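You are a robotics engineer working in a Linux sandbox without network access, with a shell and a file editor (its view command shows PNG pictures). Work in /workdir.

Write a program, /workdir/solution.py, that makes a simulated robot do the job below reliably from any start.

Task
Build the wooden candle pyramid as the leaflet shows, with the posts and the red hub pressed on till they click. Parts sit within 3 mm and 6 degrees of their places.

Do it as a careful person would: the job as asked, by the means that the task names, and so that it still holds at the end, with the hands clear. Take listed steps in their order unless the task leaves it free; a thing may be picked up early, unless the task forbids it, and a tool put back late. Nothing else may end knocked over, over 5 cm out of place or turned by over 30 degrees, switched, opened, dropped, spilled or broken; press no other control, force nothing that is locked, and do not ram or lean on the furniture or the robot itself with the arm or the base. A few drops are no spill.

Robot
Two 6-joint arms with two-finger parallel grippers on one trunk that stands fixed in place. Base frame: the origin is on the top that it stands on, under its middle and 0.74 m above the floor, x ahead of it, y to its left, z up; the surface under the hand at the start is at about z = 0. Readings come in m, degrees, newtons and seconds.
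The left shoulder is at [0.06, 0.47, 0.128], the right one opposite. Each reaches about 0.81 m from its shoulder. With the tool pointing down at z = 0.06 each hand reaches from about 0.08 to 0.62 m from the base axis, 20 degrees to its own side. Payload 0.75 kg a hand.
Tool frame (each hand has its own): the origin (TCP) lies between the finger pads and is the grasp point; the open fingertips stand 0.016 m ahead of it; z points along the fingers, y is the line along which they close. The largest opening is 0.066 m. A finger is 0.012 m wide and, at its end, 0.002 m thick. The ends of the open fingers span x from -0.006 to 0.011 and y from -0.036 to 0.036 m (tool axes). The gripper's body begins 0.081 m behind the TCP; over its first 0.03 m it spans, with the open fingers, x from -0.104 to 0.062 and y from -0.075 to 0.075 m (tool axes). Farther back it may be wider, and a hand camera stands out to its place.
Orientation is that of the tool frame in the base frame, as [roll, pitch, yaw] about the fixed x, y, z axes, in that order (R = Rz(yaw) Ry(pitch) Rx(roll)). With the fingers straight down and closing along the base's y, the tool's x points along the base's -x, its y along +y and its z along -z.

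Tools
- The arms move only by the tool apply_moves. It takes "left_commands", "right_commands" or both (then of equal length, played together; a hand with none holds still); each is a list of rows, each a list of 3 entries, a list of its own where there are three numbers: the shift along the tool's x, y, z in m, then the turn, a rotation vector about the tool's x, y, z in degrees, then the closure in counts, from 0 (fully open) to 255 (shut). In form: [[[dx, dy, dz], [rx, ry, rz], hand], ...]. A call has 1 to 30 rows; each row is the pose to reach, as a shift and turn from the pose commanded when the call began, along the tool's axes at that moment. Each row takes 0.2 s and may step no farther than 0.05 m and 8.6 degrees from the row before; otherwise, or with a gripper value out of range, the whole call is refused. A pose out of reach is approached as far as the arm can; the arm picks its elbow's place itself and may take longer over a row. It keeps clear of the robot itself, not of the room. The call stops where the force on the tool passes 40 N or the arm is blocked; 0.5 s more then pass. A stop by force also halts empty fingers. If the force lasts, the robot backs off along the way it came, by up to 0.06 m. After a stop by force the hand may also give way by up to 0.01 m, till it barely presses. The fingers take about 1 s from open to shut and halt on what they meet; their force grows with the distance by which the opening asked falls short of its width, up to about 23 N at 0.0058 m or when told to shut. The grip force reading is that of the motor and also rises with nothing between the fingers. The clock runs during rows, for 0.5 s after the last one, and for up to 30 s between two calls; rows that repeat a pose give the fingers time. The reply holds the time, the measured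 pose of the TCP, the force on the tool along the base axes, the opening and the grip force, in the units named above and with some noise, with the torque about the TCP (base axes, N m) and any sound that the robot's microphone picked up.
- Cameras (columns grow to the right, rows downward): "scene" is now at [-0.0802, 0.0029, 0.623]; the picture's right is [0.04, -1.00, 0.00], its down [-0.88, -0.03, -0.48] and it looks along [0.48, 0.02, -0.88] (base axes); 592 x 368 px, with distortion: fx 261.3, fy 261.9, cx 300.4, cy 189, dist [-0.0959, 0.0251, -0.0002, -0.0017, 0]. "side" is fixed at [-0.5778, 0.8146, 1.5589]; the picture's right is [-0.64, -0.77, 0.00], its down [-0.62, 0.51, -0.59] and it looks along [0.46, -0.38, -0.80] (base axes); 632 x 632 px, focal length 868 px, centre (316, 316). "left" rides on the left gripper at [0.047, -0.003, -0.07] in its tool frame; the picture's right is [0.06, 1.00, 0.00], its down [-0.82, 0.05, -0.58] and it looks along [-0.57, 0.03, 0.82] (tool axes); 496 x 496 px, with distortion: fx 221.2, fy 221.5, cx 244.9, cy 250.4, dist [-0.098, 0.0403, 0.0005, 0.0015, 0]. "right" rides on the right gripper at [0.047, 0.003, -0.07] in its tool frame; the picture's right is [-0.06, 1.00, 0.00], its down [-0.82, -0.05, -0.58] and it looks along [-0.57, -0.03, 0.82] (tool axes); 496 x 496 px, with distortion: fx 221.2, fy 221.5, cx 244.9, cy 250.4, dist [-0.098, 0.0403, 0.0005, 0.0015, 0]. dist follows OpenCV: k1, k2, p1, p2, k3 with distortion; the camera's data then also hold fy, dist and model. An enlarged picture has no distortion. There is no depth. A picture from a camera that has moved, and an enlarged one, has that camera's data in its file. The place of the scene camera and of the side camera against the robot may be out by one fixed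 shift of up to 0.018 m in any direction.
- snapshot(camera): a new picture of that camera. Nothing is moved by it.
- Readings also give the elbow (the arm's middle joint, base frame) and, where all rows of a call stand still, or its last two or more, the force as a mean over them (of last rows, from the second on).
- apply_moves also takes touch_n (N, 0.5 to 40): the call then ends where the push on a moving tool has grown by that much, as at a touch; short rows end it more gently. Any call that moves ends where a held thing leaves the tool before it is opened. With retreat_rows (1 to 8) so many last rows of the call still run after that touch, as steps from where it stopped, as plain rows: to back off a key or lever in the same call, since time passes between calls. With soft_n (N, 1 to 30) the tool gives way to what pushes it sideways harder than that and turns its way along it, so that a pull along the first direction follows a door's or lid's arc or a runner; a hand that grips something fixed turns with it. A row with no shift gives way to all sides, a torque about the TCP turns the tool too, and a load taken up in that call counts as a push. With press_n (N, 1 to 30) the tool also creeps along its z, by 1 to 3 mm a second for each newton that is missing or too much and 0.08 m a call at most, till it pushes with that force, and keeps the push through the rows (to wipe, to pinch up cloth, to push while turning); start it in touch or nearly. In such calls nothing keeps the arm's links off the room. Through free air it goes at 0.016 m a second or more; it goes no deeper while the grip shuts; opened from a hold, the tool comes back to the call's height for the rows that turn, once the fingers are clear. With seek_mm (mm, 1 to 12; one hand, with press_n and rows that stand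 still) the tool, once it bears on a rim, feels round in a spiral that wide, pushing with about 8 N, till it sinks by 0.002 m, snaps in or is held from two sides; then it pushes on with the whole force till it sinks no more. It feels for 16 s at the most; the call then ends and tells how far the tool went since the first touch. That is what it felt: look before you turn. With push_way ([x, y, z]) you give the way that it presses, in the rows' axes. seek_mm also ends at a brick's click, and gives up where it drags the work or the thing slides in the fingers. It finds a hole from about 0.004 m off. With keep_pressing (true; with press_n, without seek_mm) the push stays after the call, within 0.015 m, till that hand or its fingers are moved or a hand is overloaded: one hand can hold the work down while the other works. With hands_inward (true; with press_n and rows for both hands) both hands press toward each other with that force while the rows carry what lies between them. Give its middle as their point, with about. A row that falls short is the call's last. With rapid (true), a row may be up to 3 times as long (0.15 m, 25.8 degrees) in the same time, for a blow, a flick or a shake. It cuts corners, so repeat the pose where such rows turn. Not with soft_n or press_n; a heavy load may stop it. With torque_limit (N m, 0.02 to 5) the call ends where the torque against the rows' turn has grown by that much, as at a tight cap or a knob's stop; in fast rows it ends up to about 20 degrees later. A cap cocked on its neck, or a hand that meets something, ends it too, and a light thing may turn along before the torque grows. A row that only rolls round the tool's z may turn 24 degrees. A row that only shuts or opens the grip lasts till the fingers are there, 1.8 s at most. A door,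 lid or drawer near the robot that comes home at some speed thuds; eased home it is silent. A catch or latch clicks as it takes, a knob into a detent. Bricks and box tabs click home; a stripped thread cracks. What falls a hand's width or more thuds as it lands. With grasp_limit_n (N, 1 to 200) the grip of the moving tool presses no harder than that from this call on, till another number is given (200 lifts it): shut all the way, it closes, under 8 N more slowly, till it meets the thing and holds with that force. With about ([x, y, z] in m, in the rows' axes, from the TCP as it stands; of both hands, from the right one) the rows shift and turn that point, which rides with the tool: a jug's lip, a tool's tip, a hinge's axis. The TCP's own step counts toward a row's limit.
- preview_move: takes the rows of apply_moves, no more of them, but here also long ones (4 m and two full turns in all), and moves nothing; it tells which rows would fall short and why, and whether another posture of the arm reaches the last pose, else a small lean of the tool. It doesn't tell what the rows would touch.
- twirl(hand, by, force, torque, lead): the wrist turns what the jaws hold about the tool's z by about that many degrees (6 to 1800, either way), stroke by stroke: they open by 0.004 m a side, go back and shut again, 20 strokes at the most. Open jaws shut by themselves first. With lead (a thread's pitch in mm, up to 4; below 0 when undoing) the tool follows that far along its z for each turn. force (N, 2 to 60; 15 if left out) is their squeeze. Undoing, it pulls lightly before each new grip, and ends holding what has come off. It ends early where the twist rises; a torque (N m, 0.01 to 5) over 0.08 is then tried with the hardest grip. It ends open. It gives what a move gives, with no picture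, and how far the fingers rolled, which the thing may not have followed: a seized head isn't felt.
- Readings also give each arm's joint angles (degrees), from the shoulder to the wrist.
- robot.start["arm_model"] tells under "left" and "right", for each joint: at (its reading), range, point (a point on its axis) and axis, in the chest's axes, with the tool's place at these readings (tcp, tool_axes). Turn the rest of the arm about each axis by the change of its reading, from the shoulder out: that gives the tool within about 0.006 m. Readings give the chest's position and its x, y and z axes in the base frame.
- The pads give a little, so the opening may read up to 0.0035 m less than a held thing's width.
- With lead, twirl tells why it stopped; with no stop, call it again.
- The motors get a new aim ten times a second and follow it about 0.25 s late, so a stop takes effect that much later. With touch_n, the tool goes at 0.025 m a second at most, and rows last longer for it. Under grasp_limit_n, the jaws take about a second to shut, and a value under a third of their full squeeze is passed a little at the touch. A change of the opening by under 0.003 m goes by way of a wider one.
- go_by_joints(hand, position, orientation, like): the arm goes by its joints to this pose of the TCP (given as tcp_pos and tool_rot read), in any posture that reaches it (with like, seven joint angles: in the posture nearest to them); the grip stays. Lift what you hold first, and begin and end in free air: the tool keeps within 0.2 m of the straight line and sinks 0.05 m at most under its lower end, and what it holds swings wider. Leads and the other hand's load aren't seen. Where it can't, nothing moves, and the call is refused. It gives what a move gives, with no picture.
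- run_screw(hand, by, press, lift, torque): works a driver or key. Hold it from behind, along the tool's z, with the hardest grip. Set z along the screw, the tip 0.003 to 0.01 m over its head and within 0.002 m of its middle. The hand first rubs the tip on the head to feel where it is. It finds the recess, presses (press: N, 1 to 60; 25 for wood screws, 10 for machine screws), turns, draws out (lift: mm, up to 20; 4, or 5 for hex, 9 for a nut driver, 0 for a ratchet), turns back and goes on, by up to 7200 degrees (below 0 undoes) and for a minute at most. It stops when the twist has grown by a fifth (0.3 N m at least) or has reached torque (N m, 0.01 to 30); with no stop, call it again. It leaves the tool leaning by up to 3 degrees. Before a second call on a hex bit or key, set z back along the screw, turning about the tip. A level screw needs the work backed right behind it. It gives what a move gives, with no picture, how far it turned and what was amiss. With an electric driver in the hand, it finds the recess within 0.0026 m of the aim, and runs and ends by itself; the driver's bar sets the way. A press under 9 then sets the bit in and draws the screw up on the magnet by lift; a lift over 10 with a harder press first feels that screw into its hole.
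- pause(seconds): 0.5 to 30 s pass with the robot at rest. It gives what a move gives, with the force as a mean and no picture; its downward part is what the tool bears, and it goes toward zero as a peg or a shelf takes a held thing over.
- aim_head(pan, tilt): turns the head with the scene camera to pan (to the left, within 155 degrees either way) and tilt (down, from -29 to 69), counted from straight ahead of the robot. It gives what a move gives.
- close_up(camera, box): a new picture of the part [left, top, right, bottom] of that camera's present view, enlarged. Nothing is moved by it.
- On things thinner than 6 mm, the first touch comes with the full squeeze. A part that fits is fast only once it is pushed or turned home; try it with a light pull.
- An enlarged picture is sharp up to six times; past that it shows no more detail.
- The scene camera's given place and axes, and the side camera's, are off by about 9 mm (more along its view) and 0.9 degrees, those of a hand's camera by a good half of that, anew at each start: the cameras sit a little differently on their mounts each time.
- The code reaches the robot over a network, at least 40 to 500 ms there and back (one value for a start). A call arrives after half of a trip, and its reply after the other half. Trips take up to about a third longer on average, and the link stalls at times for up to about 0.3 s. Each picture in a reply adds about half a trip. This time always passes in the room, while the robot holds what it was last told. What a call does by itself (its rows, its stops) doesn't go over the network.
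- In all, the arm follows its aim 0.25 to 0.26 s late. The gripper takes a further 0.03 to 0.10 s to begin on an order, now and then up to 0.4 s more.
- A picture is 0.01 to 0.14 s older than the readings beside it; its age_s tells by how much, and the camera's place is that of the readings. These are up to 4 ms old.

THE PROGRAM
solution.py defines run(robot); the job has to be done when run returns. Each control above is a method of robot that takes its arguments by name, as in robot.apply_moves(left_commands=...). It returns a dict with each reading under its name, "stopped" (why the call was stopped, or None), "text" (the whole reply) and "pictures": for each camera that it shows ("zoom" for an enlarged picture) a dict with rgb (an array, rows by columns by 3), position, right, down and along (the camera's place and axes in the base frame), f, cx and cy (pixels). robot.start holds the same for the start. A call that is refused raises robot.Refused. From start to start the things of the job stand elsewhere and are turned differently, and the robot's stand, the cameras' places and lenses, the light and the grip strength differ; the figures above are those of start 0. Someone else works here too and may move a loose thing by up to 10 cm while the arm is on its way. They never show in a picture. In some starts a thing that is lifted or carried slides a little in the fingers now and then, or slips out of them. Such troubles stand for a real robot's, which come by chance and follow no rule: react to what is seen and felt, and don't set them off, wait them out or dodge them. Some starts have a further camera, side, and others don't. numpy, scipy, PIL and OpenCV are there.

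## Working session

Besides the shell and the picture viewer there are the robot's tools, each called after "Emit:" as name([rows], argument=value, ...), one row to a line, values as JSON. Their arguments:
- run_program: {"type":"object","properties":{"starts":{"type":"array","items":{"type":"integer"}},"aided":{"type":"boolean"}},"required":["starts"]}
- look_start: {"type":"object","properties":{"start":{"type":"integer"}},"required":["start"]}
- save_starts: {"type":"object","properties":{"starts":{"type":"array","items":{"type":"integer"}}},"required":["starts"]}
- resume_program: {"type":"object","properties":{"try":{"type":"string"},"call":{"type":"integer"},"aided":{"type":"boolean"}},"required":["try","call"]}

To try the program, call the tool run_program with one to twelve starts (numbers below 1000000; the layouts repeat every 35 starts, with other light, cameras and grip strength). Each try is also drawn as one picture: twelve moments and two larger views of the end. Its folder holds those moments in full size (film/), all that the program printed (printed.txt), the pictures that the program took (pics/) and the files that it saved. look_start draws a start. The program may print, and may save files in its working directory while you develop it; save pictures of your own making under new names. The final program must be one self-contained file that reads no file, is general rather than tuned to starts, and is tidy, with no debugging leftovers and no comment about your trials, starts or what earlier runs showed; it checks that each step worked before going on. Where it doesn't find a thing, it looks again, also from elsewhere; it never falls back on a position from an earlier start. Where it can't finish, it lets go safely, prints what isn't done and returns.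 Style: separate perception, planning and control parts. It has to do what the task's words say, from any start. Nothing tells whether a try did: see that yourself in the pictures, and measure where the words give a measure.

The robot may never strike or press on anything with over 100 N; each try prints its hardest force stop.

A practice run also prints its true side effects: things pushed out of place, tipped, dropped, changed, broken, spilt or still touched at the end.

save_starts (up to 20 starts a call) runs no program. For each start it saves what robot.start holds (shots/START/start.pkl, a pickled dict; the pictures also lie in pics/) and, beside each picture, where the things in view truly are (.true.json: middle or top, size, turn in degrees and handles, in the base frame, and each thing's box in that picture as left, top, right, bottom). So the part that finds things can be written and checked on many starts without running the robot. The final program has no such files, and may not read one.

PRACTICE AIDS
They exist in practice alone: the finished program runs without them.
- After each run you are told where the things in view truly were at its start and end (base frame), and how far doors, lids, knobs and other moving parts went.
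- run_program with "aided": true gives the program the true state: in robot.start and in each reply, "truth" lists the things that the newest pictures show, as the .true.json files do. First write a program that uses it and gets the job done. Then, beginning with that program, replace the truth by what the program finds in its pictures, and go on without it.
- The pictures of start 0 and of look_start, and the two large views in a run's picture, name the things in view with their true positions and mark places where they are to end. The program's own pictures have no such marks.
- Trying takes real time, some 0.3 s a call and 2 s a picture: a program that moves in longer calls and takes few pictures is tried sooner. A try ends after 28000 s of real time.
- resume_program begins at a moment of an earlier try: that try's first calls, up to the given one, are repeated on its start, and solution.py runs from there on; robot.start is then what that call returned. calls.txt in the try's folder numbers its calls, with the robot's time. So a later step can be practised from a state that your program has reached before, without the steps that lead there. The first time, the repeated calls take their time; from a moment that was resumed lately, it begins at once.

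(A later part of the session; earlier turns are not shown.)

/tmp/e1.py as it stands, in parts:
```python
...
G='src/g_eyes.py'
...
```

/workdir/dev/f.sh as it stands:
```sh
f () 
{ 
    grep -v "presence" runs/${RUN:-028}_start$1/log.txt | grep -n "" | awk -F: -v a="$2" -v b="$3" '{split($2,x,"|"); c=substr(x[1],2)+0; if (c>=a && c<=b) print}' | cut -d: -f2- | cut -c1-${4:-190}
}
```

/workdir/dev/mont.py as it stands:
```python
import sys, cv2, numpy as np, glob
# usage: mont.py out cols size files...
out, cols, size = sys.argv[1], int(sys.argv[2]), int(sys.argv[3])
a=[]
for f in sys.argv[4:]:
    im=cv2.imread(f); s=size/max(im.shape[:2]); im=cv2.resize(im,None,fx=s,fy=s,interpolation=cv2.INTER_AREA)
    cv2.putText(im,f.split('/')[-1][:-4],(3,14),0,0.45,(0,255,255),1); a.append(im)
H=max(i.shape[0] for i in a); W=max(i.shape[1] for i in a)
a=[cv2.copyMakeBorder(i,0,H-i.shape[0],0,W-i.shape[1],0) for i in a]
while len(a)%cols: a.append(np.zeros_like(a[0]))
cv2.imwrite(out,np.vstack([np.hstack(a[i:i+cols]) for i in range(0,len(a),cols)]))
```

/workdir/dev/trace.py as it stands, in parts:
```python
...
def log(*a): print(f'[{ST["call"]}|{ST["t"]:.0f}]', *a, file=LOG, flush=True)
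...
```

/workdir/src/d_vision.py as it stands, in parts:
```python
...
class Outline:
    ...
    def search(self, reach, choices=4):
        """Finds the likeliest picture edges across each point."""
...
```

View /workdir/runs/030_start48/film.png

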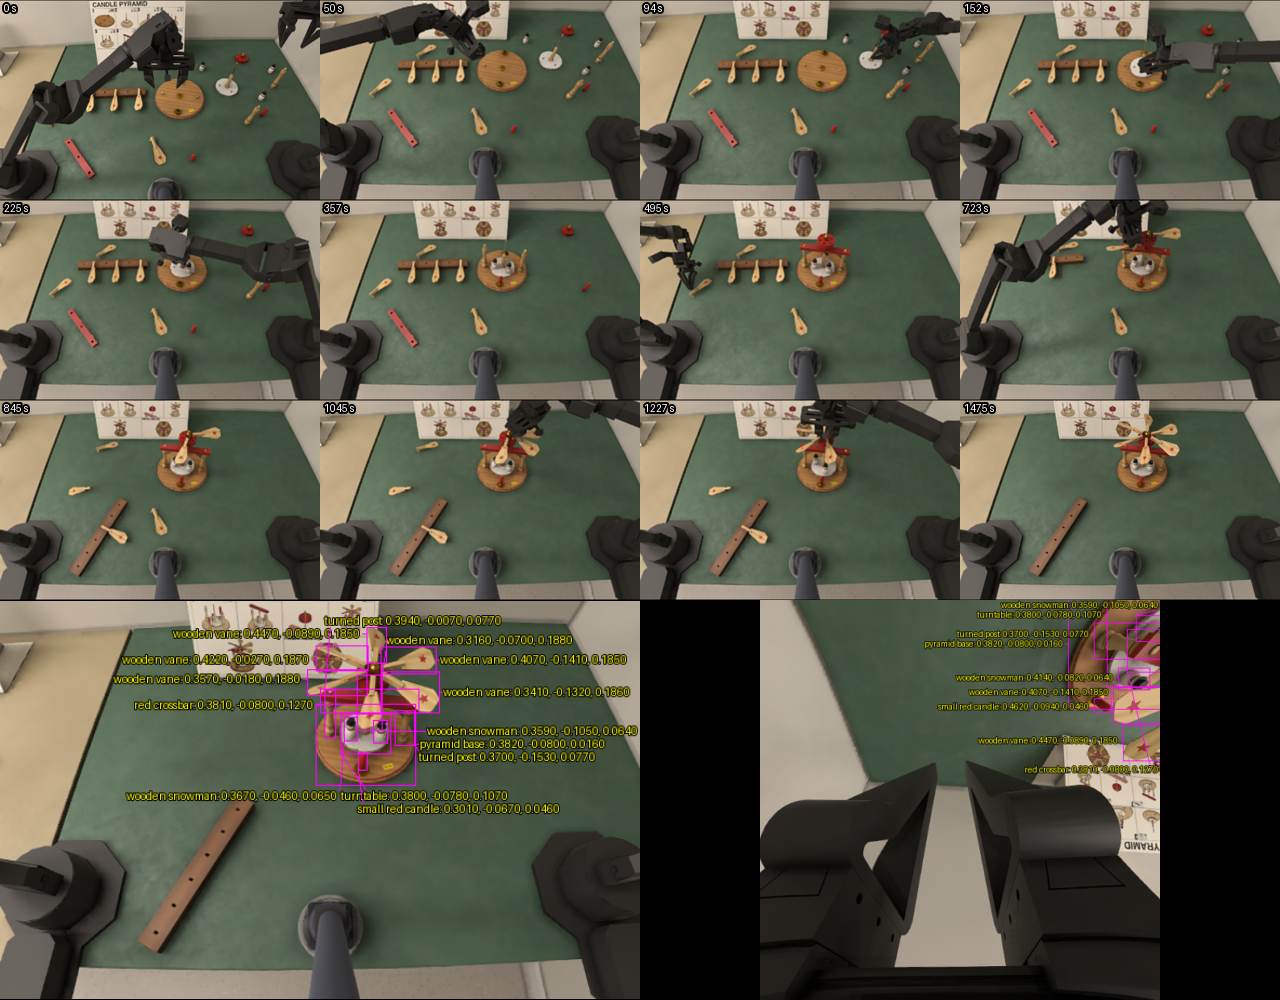

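```bash
cd /workdir; . dev/f.sh; export RUN=030; f 48 294 412 185 | grep -v "approach off"
```

```text
[294|472]   stroke -10.8 [ 0.5  -0.87  6.05  0.22 -0.2   0.  ] F [0.7 0.3 2.9] gap 13.6 q [53. 15. 78. -4. 65.  0.]
[295|473]   TEXT ['heard: snap'] None
[295|473]   stroke -8.1 [ 1.52 -0.48 -0.51  0.2  -0.59  0.  ] F [2.2 2.  6.9] gap 13.6 q [53. 15. 79. -4. 63.  0.]
[299|478]   fit 126 right hub ok sup 0.95 n 223 sur 0.6 [ 0.76  0.59 -0.05 -0.12  0.2   0.01]
[299|478]   LEFT hub seated [ 0.55  0.46 -0.05 -0.09  0.14 -0.  ]
[300|478] travel right to [ 399. -422.  373.] [  8.  -8.  72.   0. 100.   0.] room 21.6 25.0
[301|484] ===== PICK vane left cost 7.1 grip 2 spare False at [273.9 445.7  12.9] yaw -32 tilt 34.3 
[302|486] travel left to [322. 450.  55.] [  -2.   26.  103.   -4.  101. -139.] room 25.0 14.9
[305|493]   fit 127 left vane ok sup 0.82 n 226 sur 3.6 [-3.58  1.62 -0.18  0.4  -0.18 -0.96]
[307|494]   fit 128 left vane ok sup 0.87 n 228 sur 1.6 [-0.6   0.27 -0.2  -0.08 -0.15  0.  ]
[308|496]   grasp miss [ 1.02 -1.07 -1.83  0.22 -0.03  0.05] F [ 6.3  1.  -2.7] gap 21.9 q [  -1.   24.  114.   -5.   93. -140.]
[310|500]   glide off by [ 1.02  0.34 -0.05]  F [-0.6 -0.1 -4.1] gap 7.9 q [  -1.   19.  112.   -5.   99. -140.]
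[311|500]   fit 129 left vane ok sup 0.91 n 240 sur 1.3 [ 1.09  1.26  0.2   0.49 -0.54 -0.15]
[311|500]   in hand [ 0.5  -0.   -1.39 -0.18 -0.39  0.1 ] F [-0.6 -0.1 -4.1] gap 7.9 q [  -0.   19.  113.   -5.   99. -140.]
[311|500] ----- FIT vane left [377.8 -60.7 174.8] yaw 96 tilt 0.5
[311|500] travel left to [377. -52. 233.] [-54.  37.  39. -15.  77.  30.] room 20.2 12.2
[314|510]   fit 130 left vane ok sup 0.21/0.84 n 179 sur 1.1 [-1.03  0.17 -0.21  0.22  6.76 -0.13]
[314|510]   fit 131 left hub ok sup 0.87 n 237 sur 1.7 [-1.21 -1.52  0.72  0.36 -0.2  -0.13]
[314|510]   turned hub by -0.1 lead 24
[316|513]   fit 132 left vane ok sup 0.79 n 182 sur 0.1 [-0.02 -0.01 -0.01 -0.01 -0.   -0.01]
[316|513]   fit 133 left hub ok sup 0.86 n 240 sur 1.3 [-0.26  0.75 -0.43  0.11  0.07 -0.03]
[317|513]   head says [ 0.07 -0.01  0.04  0.34 -0.36] 0.96/214 0.83/215
[331|535]   lined up in 16 [-4.06  0.52 13.01  0.07 -0.79 -0.42] aside [-0.2 -0. ]
[332|537]   stroke -23.5 [-0.43  0.46  5.89  0.01 -0.7  -0.32] F [ 11.4 -15.4   5.1] gap 7.9 q [-54.  44.  30. -13.  86.  26.]
[333|538]   stroke -7.9 [-0.49  0.49  2.67  0.01 -1.13 -0.4 ] F [ 10.5 -15.2   5.9] gap 7.9 q [-54.  43.  33. -13.  84.  27.]
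[334|539]   stroke -3.0 [-0.36  0.49  2.53  0.03 -1.48 -0.44] F [ 6.6 -8.4  3.9] gap 7.9 q [-54.  42.  34. -13.  83.  27.]
[335|540]   stroke -3.0 [-0.32  0.66  2.36  0.07 -1.62 -0.31] F [ 8.  -9.8  7.1] gap 7.9 q [-54.  42.  35. -13.  82.  27.]
[336|541]   stroke -3.0 [-0.39  0.79  1.91  0.06 -1.84 -0.19] F [  8.3 -11.3   9. ] gap 7.9 q [-54.  41.  36. -13.  81.  27.]
[337|541]   fit 134 left vane ok sup 0.33/0.84 n 178 sur 0.7 [-0.31 -0.02  1.35  0.42  3.87  0.02]
[337|541]   fit 135 left hub ok sup 0.93 n 200 sur 2.2 [-0.45 -1.07  0.59  0.   -0.04  0.04]
[337|541] !!!!! SETBACK the vane did not go home
[339|545]   glide off by [  2.94   0.94 -32.38] [-0.86  1.74 11.33 -2.57 -2.52  0.03] F [-4.8  7.5 -3.5] gap 7.9 q [-54.  50.  18. -13.  93.  25.]
[340|547]   glide off by [ -9.77  -0.83 -13.62] [-11.05   0.95  22.57  -2.47  -1.26   0.16] F [ 1.2 -1.2 -4.5] gap 7.9 q [-54.  49.  16. -13.  97.  24.]
[340|547] ----- SET DOWN vane [164.9 190.8  13.6] yaw -117 tilt 32.8
[340|547] travel left to [169. 178.  64.] [ -71.   28.   94.    2.  102. -128.] room 9.4 21.3
[343|556]   fit 136 left vane ok sup 0.94 n 203 sur 0.4 [-0.01 -0.08 -0.16 -0.17 -0.09  0.03]
[345|559]   stroke -7.6  F [ 0.8 -0.5  6.2] gap 8.0 q [ -69.   34.   91.    0.  100. -130.]
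[349|563]   fit 137 left vane ok sup 0.85 n 212 sur 1.4 [ 1.16  0.23  1.16  1.42 -2.13 -1.72]
[349|563]   LEFT vane loose [170.1 175.2  11.8] yaw -119 tilt 33.7
[349|563]   TRUTH [148. 134.   6.] -121.0 34 believed [170.1 175.2  11.8] yaw -119 tilt 33.7
[350|563] travel left to [399. 422. 373.] [ -8.  -8.  72.   0. 100.   0.] room 15.6 25.0
[351|570] ===== PICK vane right cost 4.5 grip 0 spare False at [170.1 175.2  11.8] yaw -119 tilt 33.7 
[352|572] travel right to [191. 142.  64.] [69. 44. 61. 35. 54. -5.] room 25.0 25.0
[354|578]   fit 138 right vane ok sup 0.74 n 216 sur 4.6 [ 0.25  4.25 -0.12  0.96  0.34 -0.28]
[356|580]   fit 139 right vane ok sup 0.77 n 210 sur 2.0 [-0.05  0.71 -0.61  0.13  0.16 -0.15]
[358|583]   grasp miss [-0.18 -0.75  1.33  0.04  0.31 -0.1 ] F [-0.4 -2.2  1.4] gap 21.5 q [74. 52. 54. 30. 50. -3.]
[360|586]   glide off by [-0.89  0.56 -1.37]  F [-0.1  1.7 -5.4] gap 8.0 q [74. 49. 52. 29. 54.  0.]
[361|586]   fit 140 right vane ok sup 0.89 n 162 sur 1.1 [ 0.08  0.69 -1.03  0.07  0.34  0.36]
[361|586]   in hand [-0.95 -0.16  0.56  0.14  0.48  0.17] F [-0.1  1.7 -5.4] gap 8.0 q [74. 49. 52. 28. 54.  1.]
[361|586] ----- FIT vane right [363.2 -95.2 175.4] yaw -144 tilt 0.2
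[361|586] travel right to [363. -96. 234.] [52. 18. 65. -3. 88. 16.] room 25.0 12.4
[363|591]   fit 141 right vane ok sup 0.87 n 148 sur 0.4 [ 0.04  0.05 -0.29 -0.01 -0.36 -0.05]
[363|591]   fit 142 right hub FAIL sup 0.25/0.36 n 230 sur 1.9 [-0.34  4.91  3.14 -2.61 -2.38  2.66]
[363|591]   turned hub by -15.0 lead 11
[363|591] !!!!! SETBACK the hub is not where it was
[364|595] ----- FIT vane right [ 376.7 -103.1  175.4] yaw -99 tilt 0.1
[364|595] travel right to [ 377. -104.  234.] [ 47.  20.  63.   5.  89. -33.] room 12.6 12.5
[366|598]   fit 143 right vane ok sup 0.84 n 130 sur 0.2 [ 0.    0.01 -0.05 -0.03 -0.08 -0.04]
[366|598]   fit 144 right hub ok sup 0.15/0.97 n 210 sur 3.5 [-0.9   5.08 11.35 -5.19 -0.46 16.69]
[366|598]   turned hub by 16.7 lead -0
[366|598] !!!!! SETBACK the vane or its seat has shifted
[368|602] travel right to [ 399. -422.  373.] [  8.  -8.  72.   0. 100.   0.] room 12.8 25.0
[370|606]   fit 145 scene base ok sup 0.91 n 242 sur 0.2 [ 0.15  0.01  0.04 -0.   -0.01  0.01]
[371|606]   fit 146 scene vane ok sup 0.91 n 211 sur 0.7 [0.19 0.12 0.02 0.03 0.05 0.01]
[372|606]   fit 147 scene vane ok sup 0.92 n 210 sur 0.5 [0.11 0.09 0.04 0.03 0.04 0.01]
[373|606]   fit 148 scene vane ok sup 0.91 n 208 sur 0.5 [ 0.07  0.1  -0.03 -0.01  0.04  0.02]
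[374|606]   fit 149 scene vane ok sup 0.93 n 228 sur 0.4 [ 0.06  0.15 -0.19 -0.22 -0.06 -0.06]
[375|606]   fit 150 scene vane ok sup 0.89 n 208 sur 0.2 [ 0.06  0.12  0.02 -0.06  0.03  0.02]
[375|606] ----- FIT vane right [379.4 -97.6 188.2] yaw -83 tilt 5.3
[375|606] travel right to [379. -97. 247.] [ 49.  25.  52.   2.  98. -49.] room 25.0 15.4
[377|613]   fit 151 right vane ok sup 0.84 n 148 sur 0.3 [ 0.02  0.01 -0.06 -0.1  -0.11 -0.05]
[377|613]   fit 152 right hub ok sup 0.94 n 224 sur 0.5 [-0.42  0.34  0.31 -0.05 -0.06  0.28]
[377|613]   turned hub by 0.3 lead 28
[379|616]   fit 153 right vane ok sup 0.85 n 143 sur 0.2 [-0.01  0.01 -0.   -0.08  0.02 -0.01]
[379|616]   fit 154 right hub ok sup 0.89 n 193 sur 0.7 [-0.08  0.21  0.18 -0.02 -0.01  0.05]
[380|616]   head says [ 0.14  0.17 -0.17 -0.34  0.04] 0.93/222 0.78/222
[383|621]   lined up in 5 [ 0.18 -0.62  0.35 -0.13 -0.25  0.14] aside [-0.2 -0. ]
[384|622]   stroke -10.9 [-0.31 -0.35  5.21 -0.04 -0.18  0.02] F [7.4 9.2 3.5] gap 8.0 q [ 50.  23.  61.  -1.  88. -50.]
[385|624]   stroke -7.2 [ 0.46 -0.52 -0.83 -0.02 -0.32 -0.06] F [7.3 8.8 2.8] gap 8.0 q [ 50.  23.  62.  -1.  86. -50.]
[386|624]   fit 155 right vane ok sup 0.85 n 145 sur 0.2 [-0.02 -0.   -0.02 -0.07  0.01 -0.01]
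[386|624]   fit 156 right hub ok sup 0.93 n 131 sur 0.8 [ 0.04  0.29  0.04 -0.03  0.01  0.  ]
[388|626]   swing gain 3 by 5
[391|629]   fit 157 right hub ok sup 0.91 n 221 sur 1.3 [-0.77 -0.99 -0.36  0.18 -0.33  1.76]
[391|629]   turned hub by 4.8 lead 2921
[391|629]   fit 158 right vane ok sup 0.90 n 199 sur 1.0 [ 0.32 -0.19 -0.92  0.02  2.64 -0.27]
[391|629]   LEFT vane seated [ 0.31 -0.18 -0.9   0.01  2.58 -0.24]
[391|629]   TRUTH [ 390. -143.  191.] -81.0 2 believed [ 379.8 -100.4  188.6] yaw -83 tilt 2.8
[392|629] travel right to [ 399. -422.  373.] [  8.  -8.  72.   0. 100.   0.] room 25.0 25.0
[393|636] ===== PICK vane left cost 8.8 grip 2 spare False at [414.2  90.1  20.9] yaw 179 tilt 3.4 
[393|636] travel left to [381.  90.  76.] [-61.  22.  95.  38.  51. -82.] room 25.0 22.4
[395|641]   fit 159 left vane ok sup 0.78 n 217 sur 2.5 [-1.72 -0.2   0.52 -0.14  0.22  0.01]
[397|643]   fit 160 left vane ok sup 0.82 n 233 sur 1.0 [-0.2  -0.04  0.12  0.21 -0.16  0.02]
[399|646]   grasp miss [-0.17 -0.16  1.61 -2.39  0.5   0.31] F [-4.6  6.7  2.4] gap 22.0 q [-57.  29.  92.  38.  51. -83.]
[401|649]   glide off by [ -3.48   0.24 -12.45]  F [ 1.3  0.6 -6.8] gap 7.9 q [-57.  27.  89.  34.  56. -79.]
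[402|649]   fit 161 left vane ok sup 0.41/0.81 n 248 sur 2.4 [-7.23  0.06 -1.09 -0.63 -1.42  0.71]
[402|649]   in hand [ 6.47 -0.17 -2.9  -1.44 -0.44  0.67] F [ 1.3  0.6 -6.8] gap 7.9 q [-57.  27.  89.  34.  56. -79.]
[402|649] ----- FIT vane left [357.9 -71.3 186.4] yaw 158 tilt 4.8
[402|649] travel left to [344. -65. 242.] [-70.  38.  37.  24.  81. -47.] room -2.5 9.6
[404|654]   fit 162 left vane ok sup 0.73 n 230 sur 1.4 [ 0.02  0.11 -0.06 -0.05  0.07  0.32]
[404|654]   fit 163 left hub FAIL sup 0.00/0.07 n 195 sur 1.9 [ 5.14  2.2   2.89 -0.55  1.53  1.34]
[404|654]   turned hub by -174.0 lead 1023
[404|654] !!!!! SETBACK the hub is not where it was
[406|660]   glide off by [  1.38  -1.08 -21.45]  F [-1.8  4.4 -2.8] gap 7.9 q [-69.  50.  15.  23.  96. -45.]
[406|660] ----- SET DOWN vane [119.9 190.8  13.6] yaw -117 tilt 32.8
[406|660] travel left to [120. 172.  61.] [ -80.   32.   92.    2.  108. -134.] room 10.5 14.4
[408|667]   fit 164 left vane ok sup 0.62/0.74 n 226 sur 0.5 [-0.1   0.45  0.05  0.98  1.22 -0.82]
[410|671]   TEXT ['stopped in row 6 (left hand): the force on the tool passed its limit at 40 N (the readings are from after the stop); the commanded pose is now the measured one'] stop
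[410|671] !!!!! SETBACK stopped in row 6 (left hand): the force on the tool passed its limit at 40 N (the readings are from after the stop); the commanded pose is now the measured one
[412|672] travel left to [399. 422. 373.] [ -8.  -8.  72.   0. 100.   0.] room 12.8 25.0
```

```bash
cd /workdir; . dev/f.sh; export RUN=030; f 48 484 505 185 | head -24
```

```text
[484|794]   fit 195 right hub ok sup 0.93 n 192 sur 0.6 [ 0.43  0.44 -0.02 -0.08  0.09  0.72]
[484|794]   turned hub by 0.7 lead 2832
[484|794]   fit 196 right vane ok sup 0.92 n 201 sur 1.0 [ 0.38  0.13 -0.74  0.08  2.95  0.06]
[484|794]   LEFT vane seated [ 0.36  0.13 -0.73  0.08  2.9   0.06]
[484|794]   TRUTH [318. -64. 186.] 162.0 5 believed [358.1 -80.  186.5] yaw 161 tilt 4.6
[485|794] travel right to [ 399. -422.  373.] [  8.  -8.  72.   0. 100.   0.] room 25.0 25.0
[486|803] ===== PICK vane left cost 15.4 grip 0 spare False at [436.8 292.4  25.5] yaw -176 tilt 1.5 spot
[486|803] travel left to [426. 291.  89.] [-29.   9. 107.   8.  55. -37.] room 25.0 25.0
[489|807]   fit 197 left vane ok sup 0.82 n 210 sur 2.0 [-6.08 -2.23 -4.76 -0.21  1.77 -0.73]
[491|809]   fit 198 left vane ok sup 0.77 n 161 sur 1.1 [-0.32 -0.01  0.45  0.08  0.14  0.07]
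[492|812]   grasp miss [-0.38  0.98  0.87 -2.08  2.08 -0.43] F [ 1.4 -1.2  2.8] gap 22.2 q [-27.  16. 108.   9.  50. -40.]
[494|815]   glide off by [-1.54  0.85 -4.05]  F [ 0.3  0.1 -6.8] gap 8.1 q [-27.  13. 105.   8.  57. -39.]
[495|815]   fit 199 left vane ok sup 0.78 n 183 sur 2.3 [ 2.45 -1.57  0.04 -1.02 -1.42  1.4 ]
[495|815]   in hand [-2.49  0.13  1.32 -0.93  0.51  0.37] F [ 0.3  0.1 -6.8] gap 8.1 q [-27.  13. 105.   8.  57. -39.]
[495|815] ----- SET DOWN vane [119.9 235.8  13.6] yaw -117 tilt 32.8
[495|815] travel left to [127. 229.  65.] [ -70.   14.  113.   -6.   90. -127.] room 18.0 25.0
[497|819]   fit 200 left vane ok sup 0.13/0.54 n 195 sur 2.6 [-0.08  1.39 -0.93  7.02  5.57 -1.6 ]
[498|822]   TEXT ['stopped in row 6 (left hand): the held thing left the tool; the commanded pose is now the measured one'] stopped in row 6 (left hand): the held thing left the tool; t
[498|822] !!!!! SETBACK stopped in row 6 (left hand): the held thing left the tool; the commanded pose is now the measured one
[499|823]   FORGET vane [142.5 191.   30.9] yaw -119 tilt 36.3
[500|823] travel left to [399. 422. 373.] [ -8.  -8.  72.   0. 100.   0.] room 25.0 25.0
[503|830]   fit 201 scene base ok sup 0.90 n 240 sur 0.6 [-0.17  0.31  0.03 -0.01 -0.01  0.16]
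[504|830]   fit 202 scene vane FAIL sup 0.00/0.00 n 217 sur 0.0 [ 0.03 -0.    0.   -0.    0.02 -0.01]
[504|830]   FORGET vane [442.3 398.8  13.1] yaw -176 tilt 34.9
```

```bash
cd /workdir; . dev/f.sh; export RUN=030; f 48 314 345 200 | grep "approach off"; f 48 405 450 200 | grep "approach off\|glide" | head -20; echo; f 46 620 640 200
```

```text
[315|513]     approach off by [-3.94  0.04 13.6 ] joints [-0.07 -0.31 -2.09  0.18  1.72 -0.3 ] drag [-1. -1.  1.  1. -1.  1.] 
[318|516]     approach off by [-2.04 -1.26 -3.93] joints [-0.16 -2.1   4.78  0.13 -1.92  0.38] drag [ 1.    1.    1.   -0.71 -1.    1.  ] 
[319|517]     approach off by [-0.53 -0.39 -3.74] joints [ 0.04 -2.14  4.97 -0.22 -2.45  0.32] drag [ 1.    1.    1.   -0.67 -1.    1.  ] 
[320|518]     approach off by [-0.87 -0.01 -3.63] joints [ 0.02 -2.39  5.41 -0.05 -2.61  0.26] drag [ 1.    1.    1.   -0.67 -1.    1.  ] keep
[321|520]     approach off by [-0.38  0.27 -3.6 ] joints [ 0.16 -0.44  1.55 -0.41 -0.57  0.22] drag [ 1.    1.    1.   -0.67 -1.    1.  ] keep
[322|522]     approach off by [ -1.57   1.04 -10.86] joints [ 0.15  0.02  1.82 -0.17 -0.09  0.05] drag [ 1.    1.    1.   -0.67 -1.    1.  ] keep
[323|523]     approach off by [ -0.62   1.46 -14.21] joints [ 0.02 -1.82  6.12  0.39 -2.73  0.41] drag [-0.23  1.    1.    0.71 -1.    1.  ] 
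[324|524]     approach off by [-2.52  0.19 -3.85] joints [ 0.09 -1.13  2.82 -0.24 -0.65  0.19] drag [-0.38  1.    1.   -0.64 -1.    1.  ] 
[325|526]     approach off by [-0.95  0.63 -3.75] joints [ 0.2  -0.82  2.32 -0.44 -0.82 -0.02] drag [-0.38  1.    1.   -0.64 -1.    1.  ] keep
[326|527]     approach off by [-0.88  0.04 -3.74] joints [ 0.09 -0.21  1.07 -0.26 -0.17 -0.07] drag [-0.38  1.    1.   -0.64 -1.    1.  ] keep
[327|529]     approach off by [-1.31 -0.38 -4.05] joints [ 0.08 -0.89  2.47 -0.37 -0.81  0.17] drag [-0.38  1.    1.   -0.64 -1.    1.  ] keep
[328|530]     approach off by [-1.32 -0.25 -4.28] joints [ 0.02  1.88 -3.08 -0.17  2.12 -0.59] drag [-0.38  1.    1.   -0.64 -1.    1.  ] keep
[329|532]     approach off by [-1.44  0.06 -4.47] joints [ 0.1  -1.96  4.67 -0.3  -2.03  0.64] drag [-0.38  1.    1.   -0.64 -1.    1.  ] keep
[330|534]     approach off by [-6.8   0.38 21.27] joints [ 0.02 -2.16  0.08  0.    0.97  0.24] drag [-0.38 -1.    1.   -0.64 -1.    1.  ] keep
[331|535]     approach off by [-4.31  0.54 12.93] joints [ 0.07 -2.33  2.09 -0.09 -0.44  0.58] drag [-0.38 -1.    1.   -0.64 -1.    1.  ] keep
[344|558]     approach off by [10.96 -0.13 -3.59] joints [ 0.03  2.89 -3.8  -0.01  2.12 -0.16] drag [-1.    1.    1.    0.91 -1.   -0.46] 
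[406|660]   glide off by [  1.38  -1.08 -21.45]  F [-1.8  4.4 -2.8] gap 7.9 q [-69.  50.  15.  23.  96. -45.]
[409|669]     approach off by [12.09 -1.34  5.55] joints [-0.15  1.06 -3.53 -0.08  2.14 -0.47] drag [ 1.    1.    1.   -1.   -1.    0.67] 
[430|711]     approach off by [-24.7   -0.15 -13.55] joints [-0.05 -2.16  4.41 -0.02 -2.84  0.21] drag [-1.    1.    1.    1.   -1.   -0.78] 
[433|713]     approach off by [-26.64   1.19 -15.79] joints [ 0.09 -1.95  4.24 -0.08 -2.58  0.53] drag [ 1.    1.    1.   -0.91 -1.    0.85] 
[434|714]     approach off by [-25.62   2.2  -32.02] joints [ 0.09 -1.41  6.28  0.24 -3.44  0.18] drag [ 0.22  1.    1.   -0.21 -1.   -0.64] 
[435|716]     approach off by [-28.75   1.62 -21.72] joints [ 0.1  -2.15  5.66  0.02 -2.55  0.25] drag [-0.51  1.    1.   -0.91 -1.   -0.64] 
[436|717]     approach off by [-28.02   1.07 -23.25] joints [ 0.03 -1.3   4.3   0.06 -1.94  0.16] drag [-1.    1.    1.   -0.91 -1.   -0.64] 
[437|719]     approach off by [-27.74   1.13 -29.01] joints [ 0.03 -1.11  5.03  0.09 -2.23  0.13] drag [-1.    1.    1.   -0.91 -1.   -0.64] 
[438|720]     approach off by [-28.72   0.12 -27.96] joints [-0.05 -0.24  3.05  0.04 -0.89  0.06] drag [-1.    1.    1.   -0.91 -1.   -0.64] 
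[439|721]     approach off by [-29.71   0.5  -26.2 ] joints [-0.03 -3.23  8.62  0.09 -3.89  0.45] drag [-1.    1.    1.   -0.91 -1.   -0.64] keep
[440|723]     approach off by [-28.2    0.8  -44.95] joints [-0.04 -1.32  8.48  0.2  -3.66  0.97] drag [-1.    1.    1.   -0.91 -1.   -0.64] keep
[441|724]     approach off by [-28.48   0.91 -47.04] joints [-0.05  0.42  5.43  0.25 -1.72  1.18] drag [-1.    1.    1.   -0.91 -1.   -0.64] keep
[442|726]     approach off by [-31.3    1.39 -28.52] joints [-0.03 -2.84  8.23  0.34 -3.11  1.68] drag [-1.    1.    1.   -0.91 -1.   -0.64] keep
[443|727]     approach off by [-30.7    0.48 -44.28] joints [-0.04 -1.51  8.66  0.11 -3.08  0.04] drag [-0.72  1.    1.   -0.91 -1.   -0.64] 
[444|728]     approach off by [-30.91   1.09 -46.21] joints [-0.03 -0.92  7.84  0.24 -2.47  0.76] drag [-0.72  1.    1.   -0.91 -1.   -0.64] keep
[445|730]     approach off by [-31.09  -0.12 -48.15] joints [-0.05 -1.08  8.54 -0.06 -2.8   0.31] drag [-0.49  1.    1.   -0.91 -1.   -0.64] 
[446|731]     approach off by [-31.67   0.65 -51.16] joints [-0.04 -1.46  9.86  0.16 -3.37  0.61] drag [-0.49  1.    1.   -0.91 -1.   -0.64] keep

[620|1165]   stroke -4.5 [ 0.11 -0.12 -0.48  0.12  0.1   0.02] F [ 1.9 -3.2  4.3] gap 7.5 q [-52.  15.  78. -14.  71.  34.]
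[621|1165]   fit 247 left vane ok sup 0.82 n 89 sur 0.4 [ 0.01 -0.03  0.03  0.03  0.02 -0.05]
[621|1165]   fit 248 left hub ok sup 0.89 n 137 sur 2.2 [-0.54  0.41  0.34  0.02 -0.06  0.18]
[623|1169]   swing gain 59 by 80
[626|1175]   fit 249 left hub ok sup 0.87 n 197 sur 0.4 [ 0.03 -0.41 -0.08  0.09 -0.07 -0.51]
[626|1175]   turned hub by -21.5 lead 4183
[626|1175]   fit 250 left vane ok sup 0.90 n 187 sur 1.2 [ 0.49  0.29 -0.06 -2.39  2.45  0.32]
[626|1175]   LEFT vane seated [ 0.46  0.24 -0.08 -2.34  2.39  0.21]
[626|1175]   TRUTH [271.  57. 175.] 154.0 5 believed [312.7  37.2 176.3] yaw 154 tilt 3.6
[627|1175] !!!!! SETBACK no vane can be brought to its place
[628|1175] travel left to [399. 422. 373.] [ -8.  -8.  72.   0. 100.   0.] room 25.0 25.0
[630|1184]   fit 251 scene base ok sup 0.96 n 245 sur 0.8 [-0.42  0.14  0.02 -0.01  0.01  0.08]
[631|1184]   fit 252 scene vane ok sup 0.46/0.74 n 191 sur 0.9 [ 2.68  2.02 -0.39 -2.54 -2.   -3.06]
[631|1184] !!!!! SETBACK no vane can be brought to its place
[633|1184]   fit 253 scene base ok sup 0.96 n 244 sur 0.2 [-0.04  0.04  0.01 -0.01  0.    0.01]
[634|1184]   fit 254 scene vane ok sup 0.75 n 190 sur 0.2 [-0.44  0.39 -0.3  -0.06 -0.04 -0.05]
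[634|1184] !!!!! SETBACK no vane can be brought to its place
[636|1184]   fit 255 scene base ok sup 0.96 n 245 sur 0.2 [-0.03 -0.    0.02 -0.   -0.    0.01]
[637|1184]   fit 256 scene vane ok sup 0.75 n 190 sur 0.1 [-0.34  0.28 -0.22 -0.04 -0.03 -0.03]
[637|1184] !!!!! SETBACK no vane can be brought to its place
[637|1184] END free ['vane'] real 1957 cpu 194 {'measure': 82, 'measure_turning': 41, 'search': 37, 'route': 7, 'next_move': 19, 'seat_for': 1, 'spot_for': 3}
```

```bash
cd /workdir; python - <<'E'
import re,glob,numpy as np
A=[];G=[]
for f in sorted(glob.glob('runs/030_start*/log.txt')):
    q=None
    for l in open(f):
        m=re.search(r'travel \w+ to \[.*?\] \[(.*?)\]',l)
        if m: q=np.array(m[1].split(),float)
        m=re.search(r'approach off by \[(.*?)\] joints \[(.*?)\] drag \[(.*?)\] ?(keep)?',l)
        if m: A.append((*np.array(m[1].split(),float),*np.array(m[2].split(),float),q[2],m[4] is not None,int(f.split('start')[1].split('/')[0])))
        m=re.search(r'glide off by \[(.*?)\].* q \[(.*?)\]',l)
        if m: G.append((*np.array(m[1].split(),float),float(m[2].split()[2]),int(f.split('start')[1].split('/')[0])))
A=np.array(A);G=np.array(G); np.set_printoptions(precision=2,suppress=True,linewidth=200)
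for lo,hi in ((0,42),(42,50),(50,60),(60,80),(80,110),(110,170)):
    m=(A[:,9]>=lo)&(A[:,9]<hi)&(A[:,11]!=48); g=(G[:,3]>=lo)&(G[:,3]<hi)&(G[:,4]!=48)
    print(lo,hi,m.sum(),A[m,:3].mean(0),A[m,:9].std(0),'| glide',g.sum(),G[g,:3].mean(0),G[g,:3].std(0))
E
python dev/stats.py 030 | grep "=="
```

```text
0 42 108 [-0.06  0.29 -0.41] [0.77 0.94 1.46 0.1  0.3  0.57 0.16 0.37 0.27] | glide 6 [ 0.42 -0.12  0.53] [0.44 0.65 1.4 ]
42 50 139 [ 0.04  0.04 -0.4 ] [0.99 0.91 1.27 0.1  0.28 0.53 0.17 0.35 0.21] | glide 19 [-0.33  0.28 -0.81] [0.39 0.5  0.76]
50 60 268 [-0.07 -0.05 -0.2 ] [0.77 0.85 1.01 0.09 0.24 0.42 0.15 0.32 0.21] | glide 74 [-0.06  0.12 -0.47] [0.76 0.5  1.2 ]
60 80 304 [-0.1  -0.01 -0.16] [1.11 0.92 1.31 0.11 0.25 0.44 0.19 0.3  0.27] | glide 62 [-0.07  0.08 -0.66] [0.71 0.71 1.45]
80 110 392 [-0.08  0.03 -0.12] [1.21 1.04 1.34 0.14 0.24 0.36 0.32 0.28 0.41] | glide 89 [ 0.17  0.17 -0.4 ] [0.93 0.79 1.1 ]
110 170 35 [0.48 0.21 0.06] [1.15 0.67 1.18 0.11 0.18 0.25 0.29 0.2  0.37] | glide 113 [0.39 0.17 0.16] [0.92 0.59 0.96]
== turntable: 10/12 at first try
== snowman: 29/37 at first try
== post: 19/24 at first try
== candle: 17/28 at first try
== crossbar: 11/12 at first try
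== hub: 10/12 at first try
== vane: 60/77 at first try
```

```bash
cd /workdir; python dev/mont.py /tmp/a.png 4 400 runs/030_start48/fits/{160,161,162,164,197,198,199,200}.jpg; python - <<'E'
import re,glob,numpy as np
R=[]
for f in sorted(glob.glob('/workdir/runs/0[23]*_start*/log.txt')):
    if f<'/workdir/runs/026': continue
    rack=False
    for l in open(f):
        m=re.search(r'PICK (\w+) (\w+).* at \[(.*?)\] yaw \S+ tilt (\S+)',l)
        if m: rack=m[1]=='vane' and 18<float(m[3].split()[2])<30 and float(m[4])<8
        m=re.search(r'grasp miss \[(.*?)\]',l)
        if m: g=np.array(m[1].split(),float)
        m=re.search(r'in hand \[(.*?)\] F \[(.*?)\]',l)
        if m and rack: R.append((*g,*np.array(m[1].split(),float),float(m[2].split()[2])))
R=np.array(R); np.set_printoptions(precision=2,suppress=True,linewidth=200); print(len(R),R.mean(0),R.std(0)); print(np.sort(R[:,-1])[:10]); print(np.sort(abs(R[:,3]))[-8:],np.sort(abs(R[:,4]))[-8:])
E
```

```text
49 [ 0.25  0.01  0.25 -0.18  0.04 -0.02  0.29 -0.03  0.58 -0.32 -1.02  0.1  -4.79] [0.7  0.86 0.81 0.52 0.46 0.21 1.31 0.21 1.01 0.44 0.63 0.27 0.83]
[-6.8 -6.8 -5.8 -5.6 -5.6 -5.6 -5.6 -5.5 -5.5 -5.4]
[0.36 0.37 0.39 0.41 0.52 1.62 2.08 2.39] [0.42 0.43 0.44 0.5  0.5  0.55 1.83 2.08]
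```

View /tmp/a.png

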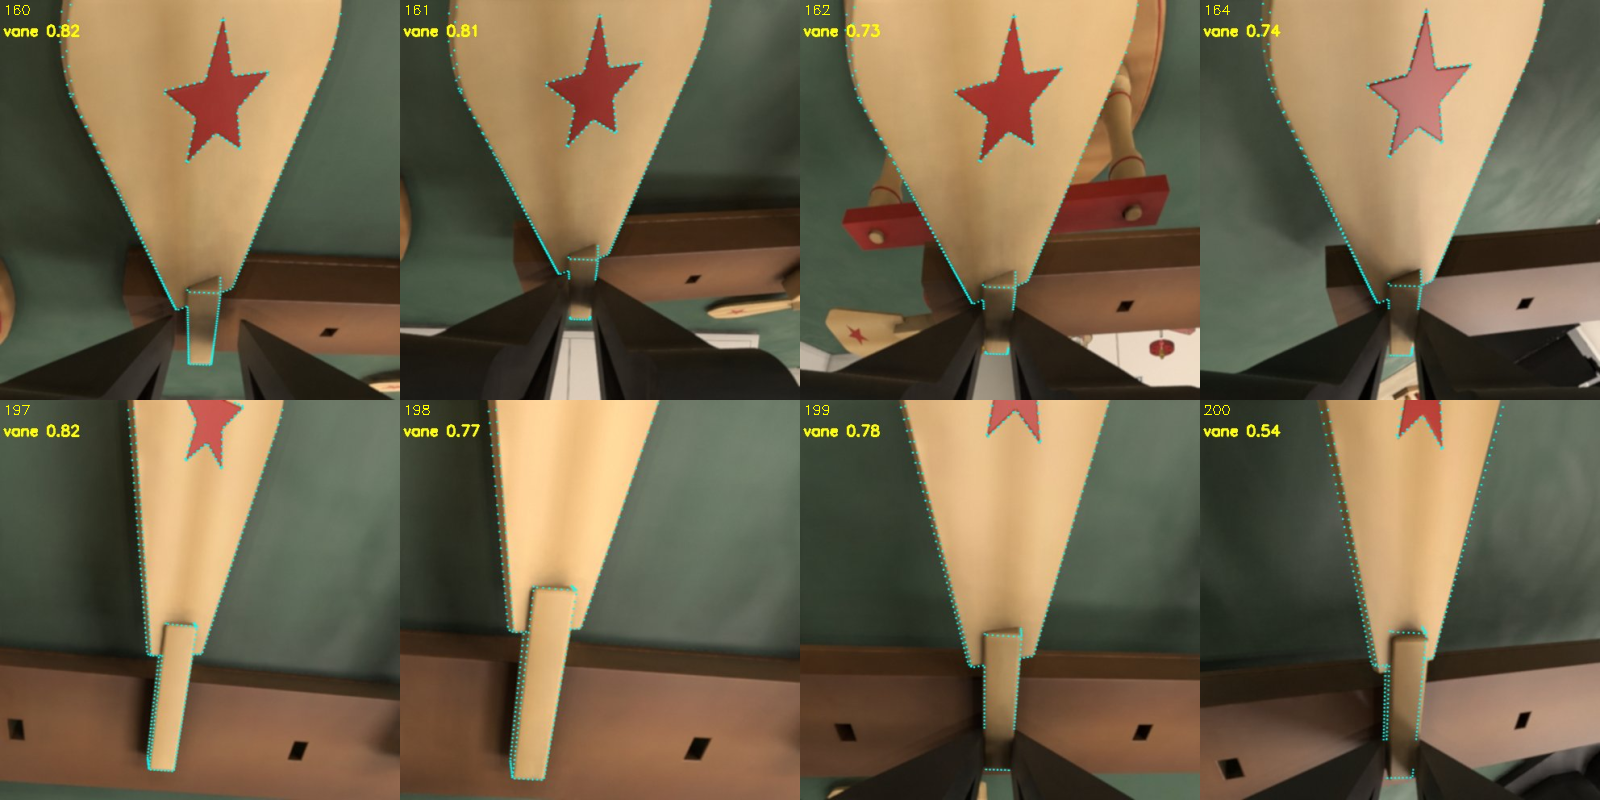

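```bash
cd /workdir; cat dev/dry.py; cat dev/fall.py; ls shots | tr '\n' ' '; grep -n "FOUND\|prepared" runs/030_start46/log.txt | cut -c1-200
```

```text
"""planner dry run: python dev/dry.py [drop] N..."""
exec(open('/workdir/dev/lib.py').read()); exec(open('/workdir/dev/fake.py').read())
def world(i):
    r=FakeRobot(i); rig=Rig(r); scene=Scene(rig); F=pickle.load(open(f'/workdir/data/found{i}.pkl','rb'))
    b=[t for t in truth_of(i) if t['name']=='pyramid base'][0]; d=(np.array(b['centre'])*1000-[f for n,f in F if n=='base'][0][:3,3])*(1,1,0)
    for n,f in F[:-1]:
        t=[t for t in scene.lost() if t.kind.name==n][0]; t.put(None,moved(f,d),np.zeros(6)); scene.found.add(t)
    low,high=F[-1][1]; scene.table=(low+d,high+d); scene.room=[(make_room(low+d,high+d,(1,0,0,1)),np.eye(4))]
    return rig,scene
def goto(P,h,T,out,margin=14):
    q=T if T.shape==(6,) else h.kinematics.solve(T,False); t=time.time(); w=P.roadway(h).route(h.joints(),q,margin); RT[0]+=time.time()-t
    if w is None: out.append('**NOROUTE**'); return False
    h.arm.joints=q; return True
def gap(rig,h,g): rig.reading[h.name+'_finger_gap']=g/1000
RT=[0]
def drop(scene,kind,rng):
    part=scene.loose(kind)[rng.integers(len(scene.loose(kind)))]; p=part.world()[:3,3]*(1,1,0); b=scene.one(BASE).world()[:3,3]
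    for _ in range(200):
        k=rng.integers(1,len(kind.rests)); f=shift(*(p+(b-p)*rng.uniform(0,.6)+np.r_[rng.normal(0,35,2),0]))@spin(rng.uniform(0,360))@kind.landed(kind.rests[k])
        if scene.clearance(kind,f,part,*scene.hands.values())>0: part.put(None,f,np.zeros(6)); return f'[{kind.name} r{k}]'
def dry(i,seed=None,setup=None):
    rig,scene=world(i); P=Planner(scene); out=[]; t0=time.time(); RT[0]=0; rng=np.random.default_rng(seed); dropped=set(); stalls=0
    for h in rig.hands.values(): h.arm.joints=h.parking
    if setup: only=setup(scene,rng,out); dropped=set(KINDS)
    for h in rig.hands.values() if seed is None else ():
        for turn in (45,0,-45):
            T=P.outlook(h,scene.one(BASE).world()[:3,3],turn)
            goto(P,h,T,out,25) if T is not None else out.append('**NOLOOK**')
        goto(P,h,h.parking,out)
    n=0
    while scene.free() and n<(12 if setup else 50) and not (setup and not scene.free(only)):
        n+=1; kind=scene.free()[0].kind
        if seed is not None and kind not in dropped: dropped.add(kind); out.append(drop(scene,kind,rng))
        P.leeway=1.5*stalls; m=P.next_move(kind)
        if m is None:
            stalls+=1; out.append('stall')
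            if stalls<4: continue
            out.append(f'**{kind.name} NONE**'+str([(t.world()[:3,3].round(),round(yaw_of(t.world())),kind.leans(t.world()).argmin()) for t in scene.loose(kind)])); stalls=0
            if seed is None or setup: break
            seat=scene.free()[0]; seat.clicked=True; part=scene.loose(kind)[0]; part.put(None,seat.world(),np.zeros(6)); scene.settle(part,np.zeros(6)); continue
        h=m.hand; stalls=0
        for o in rig.hands.values():
            if o is not h and o.arm.joints is not o.parking: goto(P,o,o.parking,out)
        gap(rig,h,min(h.gap,m.grip.gap)); T=m.part.world()@m.hold; tag='@'; seat=None
        if not goto(P,h,T@shift(z=-45),out): P.taboos[h].append(T); continue
        if m.part.parent is None:
            h.arm.joints=h.kinematics.solve(moved(T,Z*35)); h.load=m.part.put(h,inverse(m.hold),np.zeros(6)); gap(rig,h,{VANE:8,SNOWMAN:21.5,CROSSBAR:21.5 if abs(m.hold[1,1])>.5 else 11}.get(kind,13))
            for _ in range(4):
                place=None if m.grip.spare else P.seat_for(h); tag=''
                if place: seat,F=place; seat.clicked=True; rise=rim_height(kind)+27
                else: F=P.spot_for(h,m.spot); rise=35; tag='>'
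                if goto(P,h,moved(F,Z*rise)@m.hold,out): break
                P.taboos[h].append(F@m.hold); m=m._replace(spot=None)
            T=F@m.hold; g=P.held_grip(h,bool(place)).gap
            if not place and kind.leans(F).min()>3:
                l=min(HANDLING[kind].landings,key=lambda l: abs(tilt_of(l.attitude)-tilt_of(F))); c=carry(F,kind.solid.bounds()[0])*(1,1,0)
                F=shift(*c)@spin(bearing(F[:3,0]))@kind.landed(kind.rests[l.rest]); tag+='t'
            if not place: tag+=str(kind.leans(F).argmin())
            m.part.put(None,F,np.zeros(6)); seat=scene.settle(m.part,np.zeros(6)); h.load=None; gap(rig,h,g)
        if tag=='@' or seat and kind is VANE:
            tools=P.swing(h,T,kind)[1]
            if tools: a=rotvec(tools[-1]@inverse(T))[2]; scene.one(TURNTABLE).change(spin(a-np.sign(a)*12)); T=tools[-1]; tag+=f'~{a:.0f}'
        h.arm.joints=h.kinematics.solve(T@shift(z=-45))
        out.append(f'{kind.name[:3]}{h.name[0].upper()}{m.cost:.0f}{tag}')
    print(i,' '.join(map(str,out)),f'| {time.time()-t0:.0f}s routes {RT[0]:.0f}s',flush=True)
    return rig,scene,P
if __name__=='__main__':
    seed=int(sys.argv[1][4:]) if sys.argv[1].startswith('drop') else None
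    for i in map(int,sys.argv[1+(seed is not None):]): dry(i,None if seed is None else seed*100+i)
"""python dev/fall.py where kinds starts..: planner on a fallen part"""
exec(open('/workdir/dev/dry.py').read().split("if __name__")[0])
def staged(kind,where):
    def setup(scene,rng,out):
        seats=[s for s in scene.seats]; last=[s for s in seats if s.kind is kind][-1]
        for s in seats[:seats.index(last)]:
            p=scene.loose(s.kind)[0]; s.clicked=True; p.put(None,s.world(),np.zeros(6)); scene.settle(p,np.zeros(6))
        part=scene.loose(kind)[0]; b=scene.one(BASE).world(); L=scene.one(LEAFLET).world(); hands=list(scene.hands.values())
        for _ in range(3000):
            k=rng.integers(0 if kind in (VANE,CROSSBAR) else 1,len(kind.rests)); rest=kind.landed(kind.rests[k]); lim=(0,1e9)
            if where=='leaf': f=L@shift(-rng.uniform(0,60),rng.uniform(-200,120))@spin(90+180*rng.integers(2)+rng.normal(0,15))@rest; f[2,3]=rest[2,3]; lim=(0,2)
            if where=='rim': a=rng.uniform(0,360); f=b@spin(a)@shift(rng.uniform(105,160))@spin(90+180*rng.integers(2)+rng.normal(0,25))@rest; lim=(0,2)
            if where=='plate': a=rng.uniform(0,360); f=b@spin(a)@shift(rng.uniform(0 if kind is TURNTABLE else 55,92),0,16.3)@spin(rng.uniform(0,360))@rest; lim=(0.1,1e9)
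            if where=='table': f=shift(rng.uniform(120,600),rng.uniform(-450,450))@spin(rng.uniform(0,360))@rest
            if lim[0]<min(scene.clearance(kind,f,part,*hands),1e8)<lim[1] or where=='x': break
        else: out.append('noplace')
        part.put(None,f,np.zeros(6)); out.append(f'[{where} {kind.name} r{k} {carry(f,kind.solid.bounds()[0])[:2].round()} y{bearing(f[:3,2] if kind.period<180 else f[:3,0]):.0f}]'); return kind
    return setup
if __name__=='__main__':
    for i in map(int,sys.argv[3:]):
        for where in sys.argv[1].split(','):
            for name in sys.argv[2].split(','): dry(i,i*7+len(name),staged([k for k in KINDS if k.name.startswith(name)][0],where))
0 1 10 11 12 13 14 15 16 17 18 19 2 3 4 5 6 7 8 9 2:[8|12]   FOUND leaflet [548.8 231.2   0.1] yaw -2 tilt 0.3
5:[9|12]   FOUND base [314.3  29.6   0. ] yaw 91 tilt 0.0
7:[10|12]   FOUND rack [395.3 319.6  -0. ] yaw 0 tilt 0.0
10:[11|12]   FOUND turntable [ 378.1 -247.1   -0. ] yaw 0 tilt 0.0
12:[12|12]   FOUND crossbar [91.6 88.6  0. ] yaw 68 tilt 0.0
15:[13|12]   FOUND hub [ 525.5 -150.9   -0. ] yaw -1 tilt 0.0
17:[14|12]   FOUND vane [398.8 394.8  21. ] yaw -180 tilt 3.4
19:[15|12]   FOUND vane [477.9 313.   12.7] yaw -70 tilt 34.6
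21:[16|12]   FOUND vane [526.7 166.3  12.8] yaw -109 tilt 33.9
23:[17|12]   FOUND vane [342.1 269.2  12.6] yaw -111 tilt 34.9
25:[18|12]   FOUND vane [182.7 257.1  13. ] yaw 64 tilt 33.7
35:[23|12]   FOUND post [ 268.6 -284.8    0. ] yaw 0 tilt 0.0
37:[24|12]   FOUND post [ 302.6 -223.1    0. ] yaw 0 tilt 0.0
39:[25|12]   FOUND snowman [ 178.5 -207.6    0. ] yaw 0 tilt 0.0
41:[26|12]   FOUND snowman [ 199.5 -139.     0. ] yaw 0 tilt 0.0
43:[27|12]   FOUND snowman [ 358.4 -141.6    0. ] yaw 0 tilt 0.0
45:[28|12]   FOUND candle [ 272.7 -342.    -0. ] yaw 5 tilt 0.0
47:[29|12]   FOUND candle [  96.8 -264.2   -0. ] yaw 5 tilt 0.0
61:[40|12]   FOUND vane [150.2 457.3  13. ] yaw 23 tilt 148.9
78:[63|112] prepared; lost [] offsets [-1.2   0.2  -0.49  2.15 -0.5   1.45] [-0.4   0.1   0.3   0.31  0.54 -2.2 ] table (array([ -62.32, -577.07,   -0.  ]), array([783.31, 629.47,   0.  ]))
571:[483|882]   FOUND vane [  73.9 -115.5   12.8] yaw 77 tilt 33.8
```

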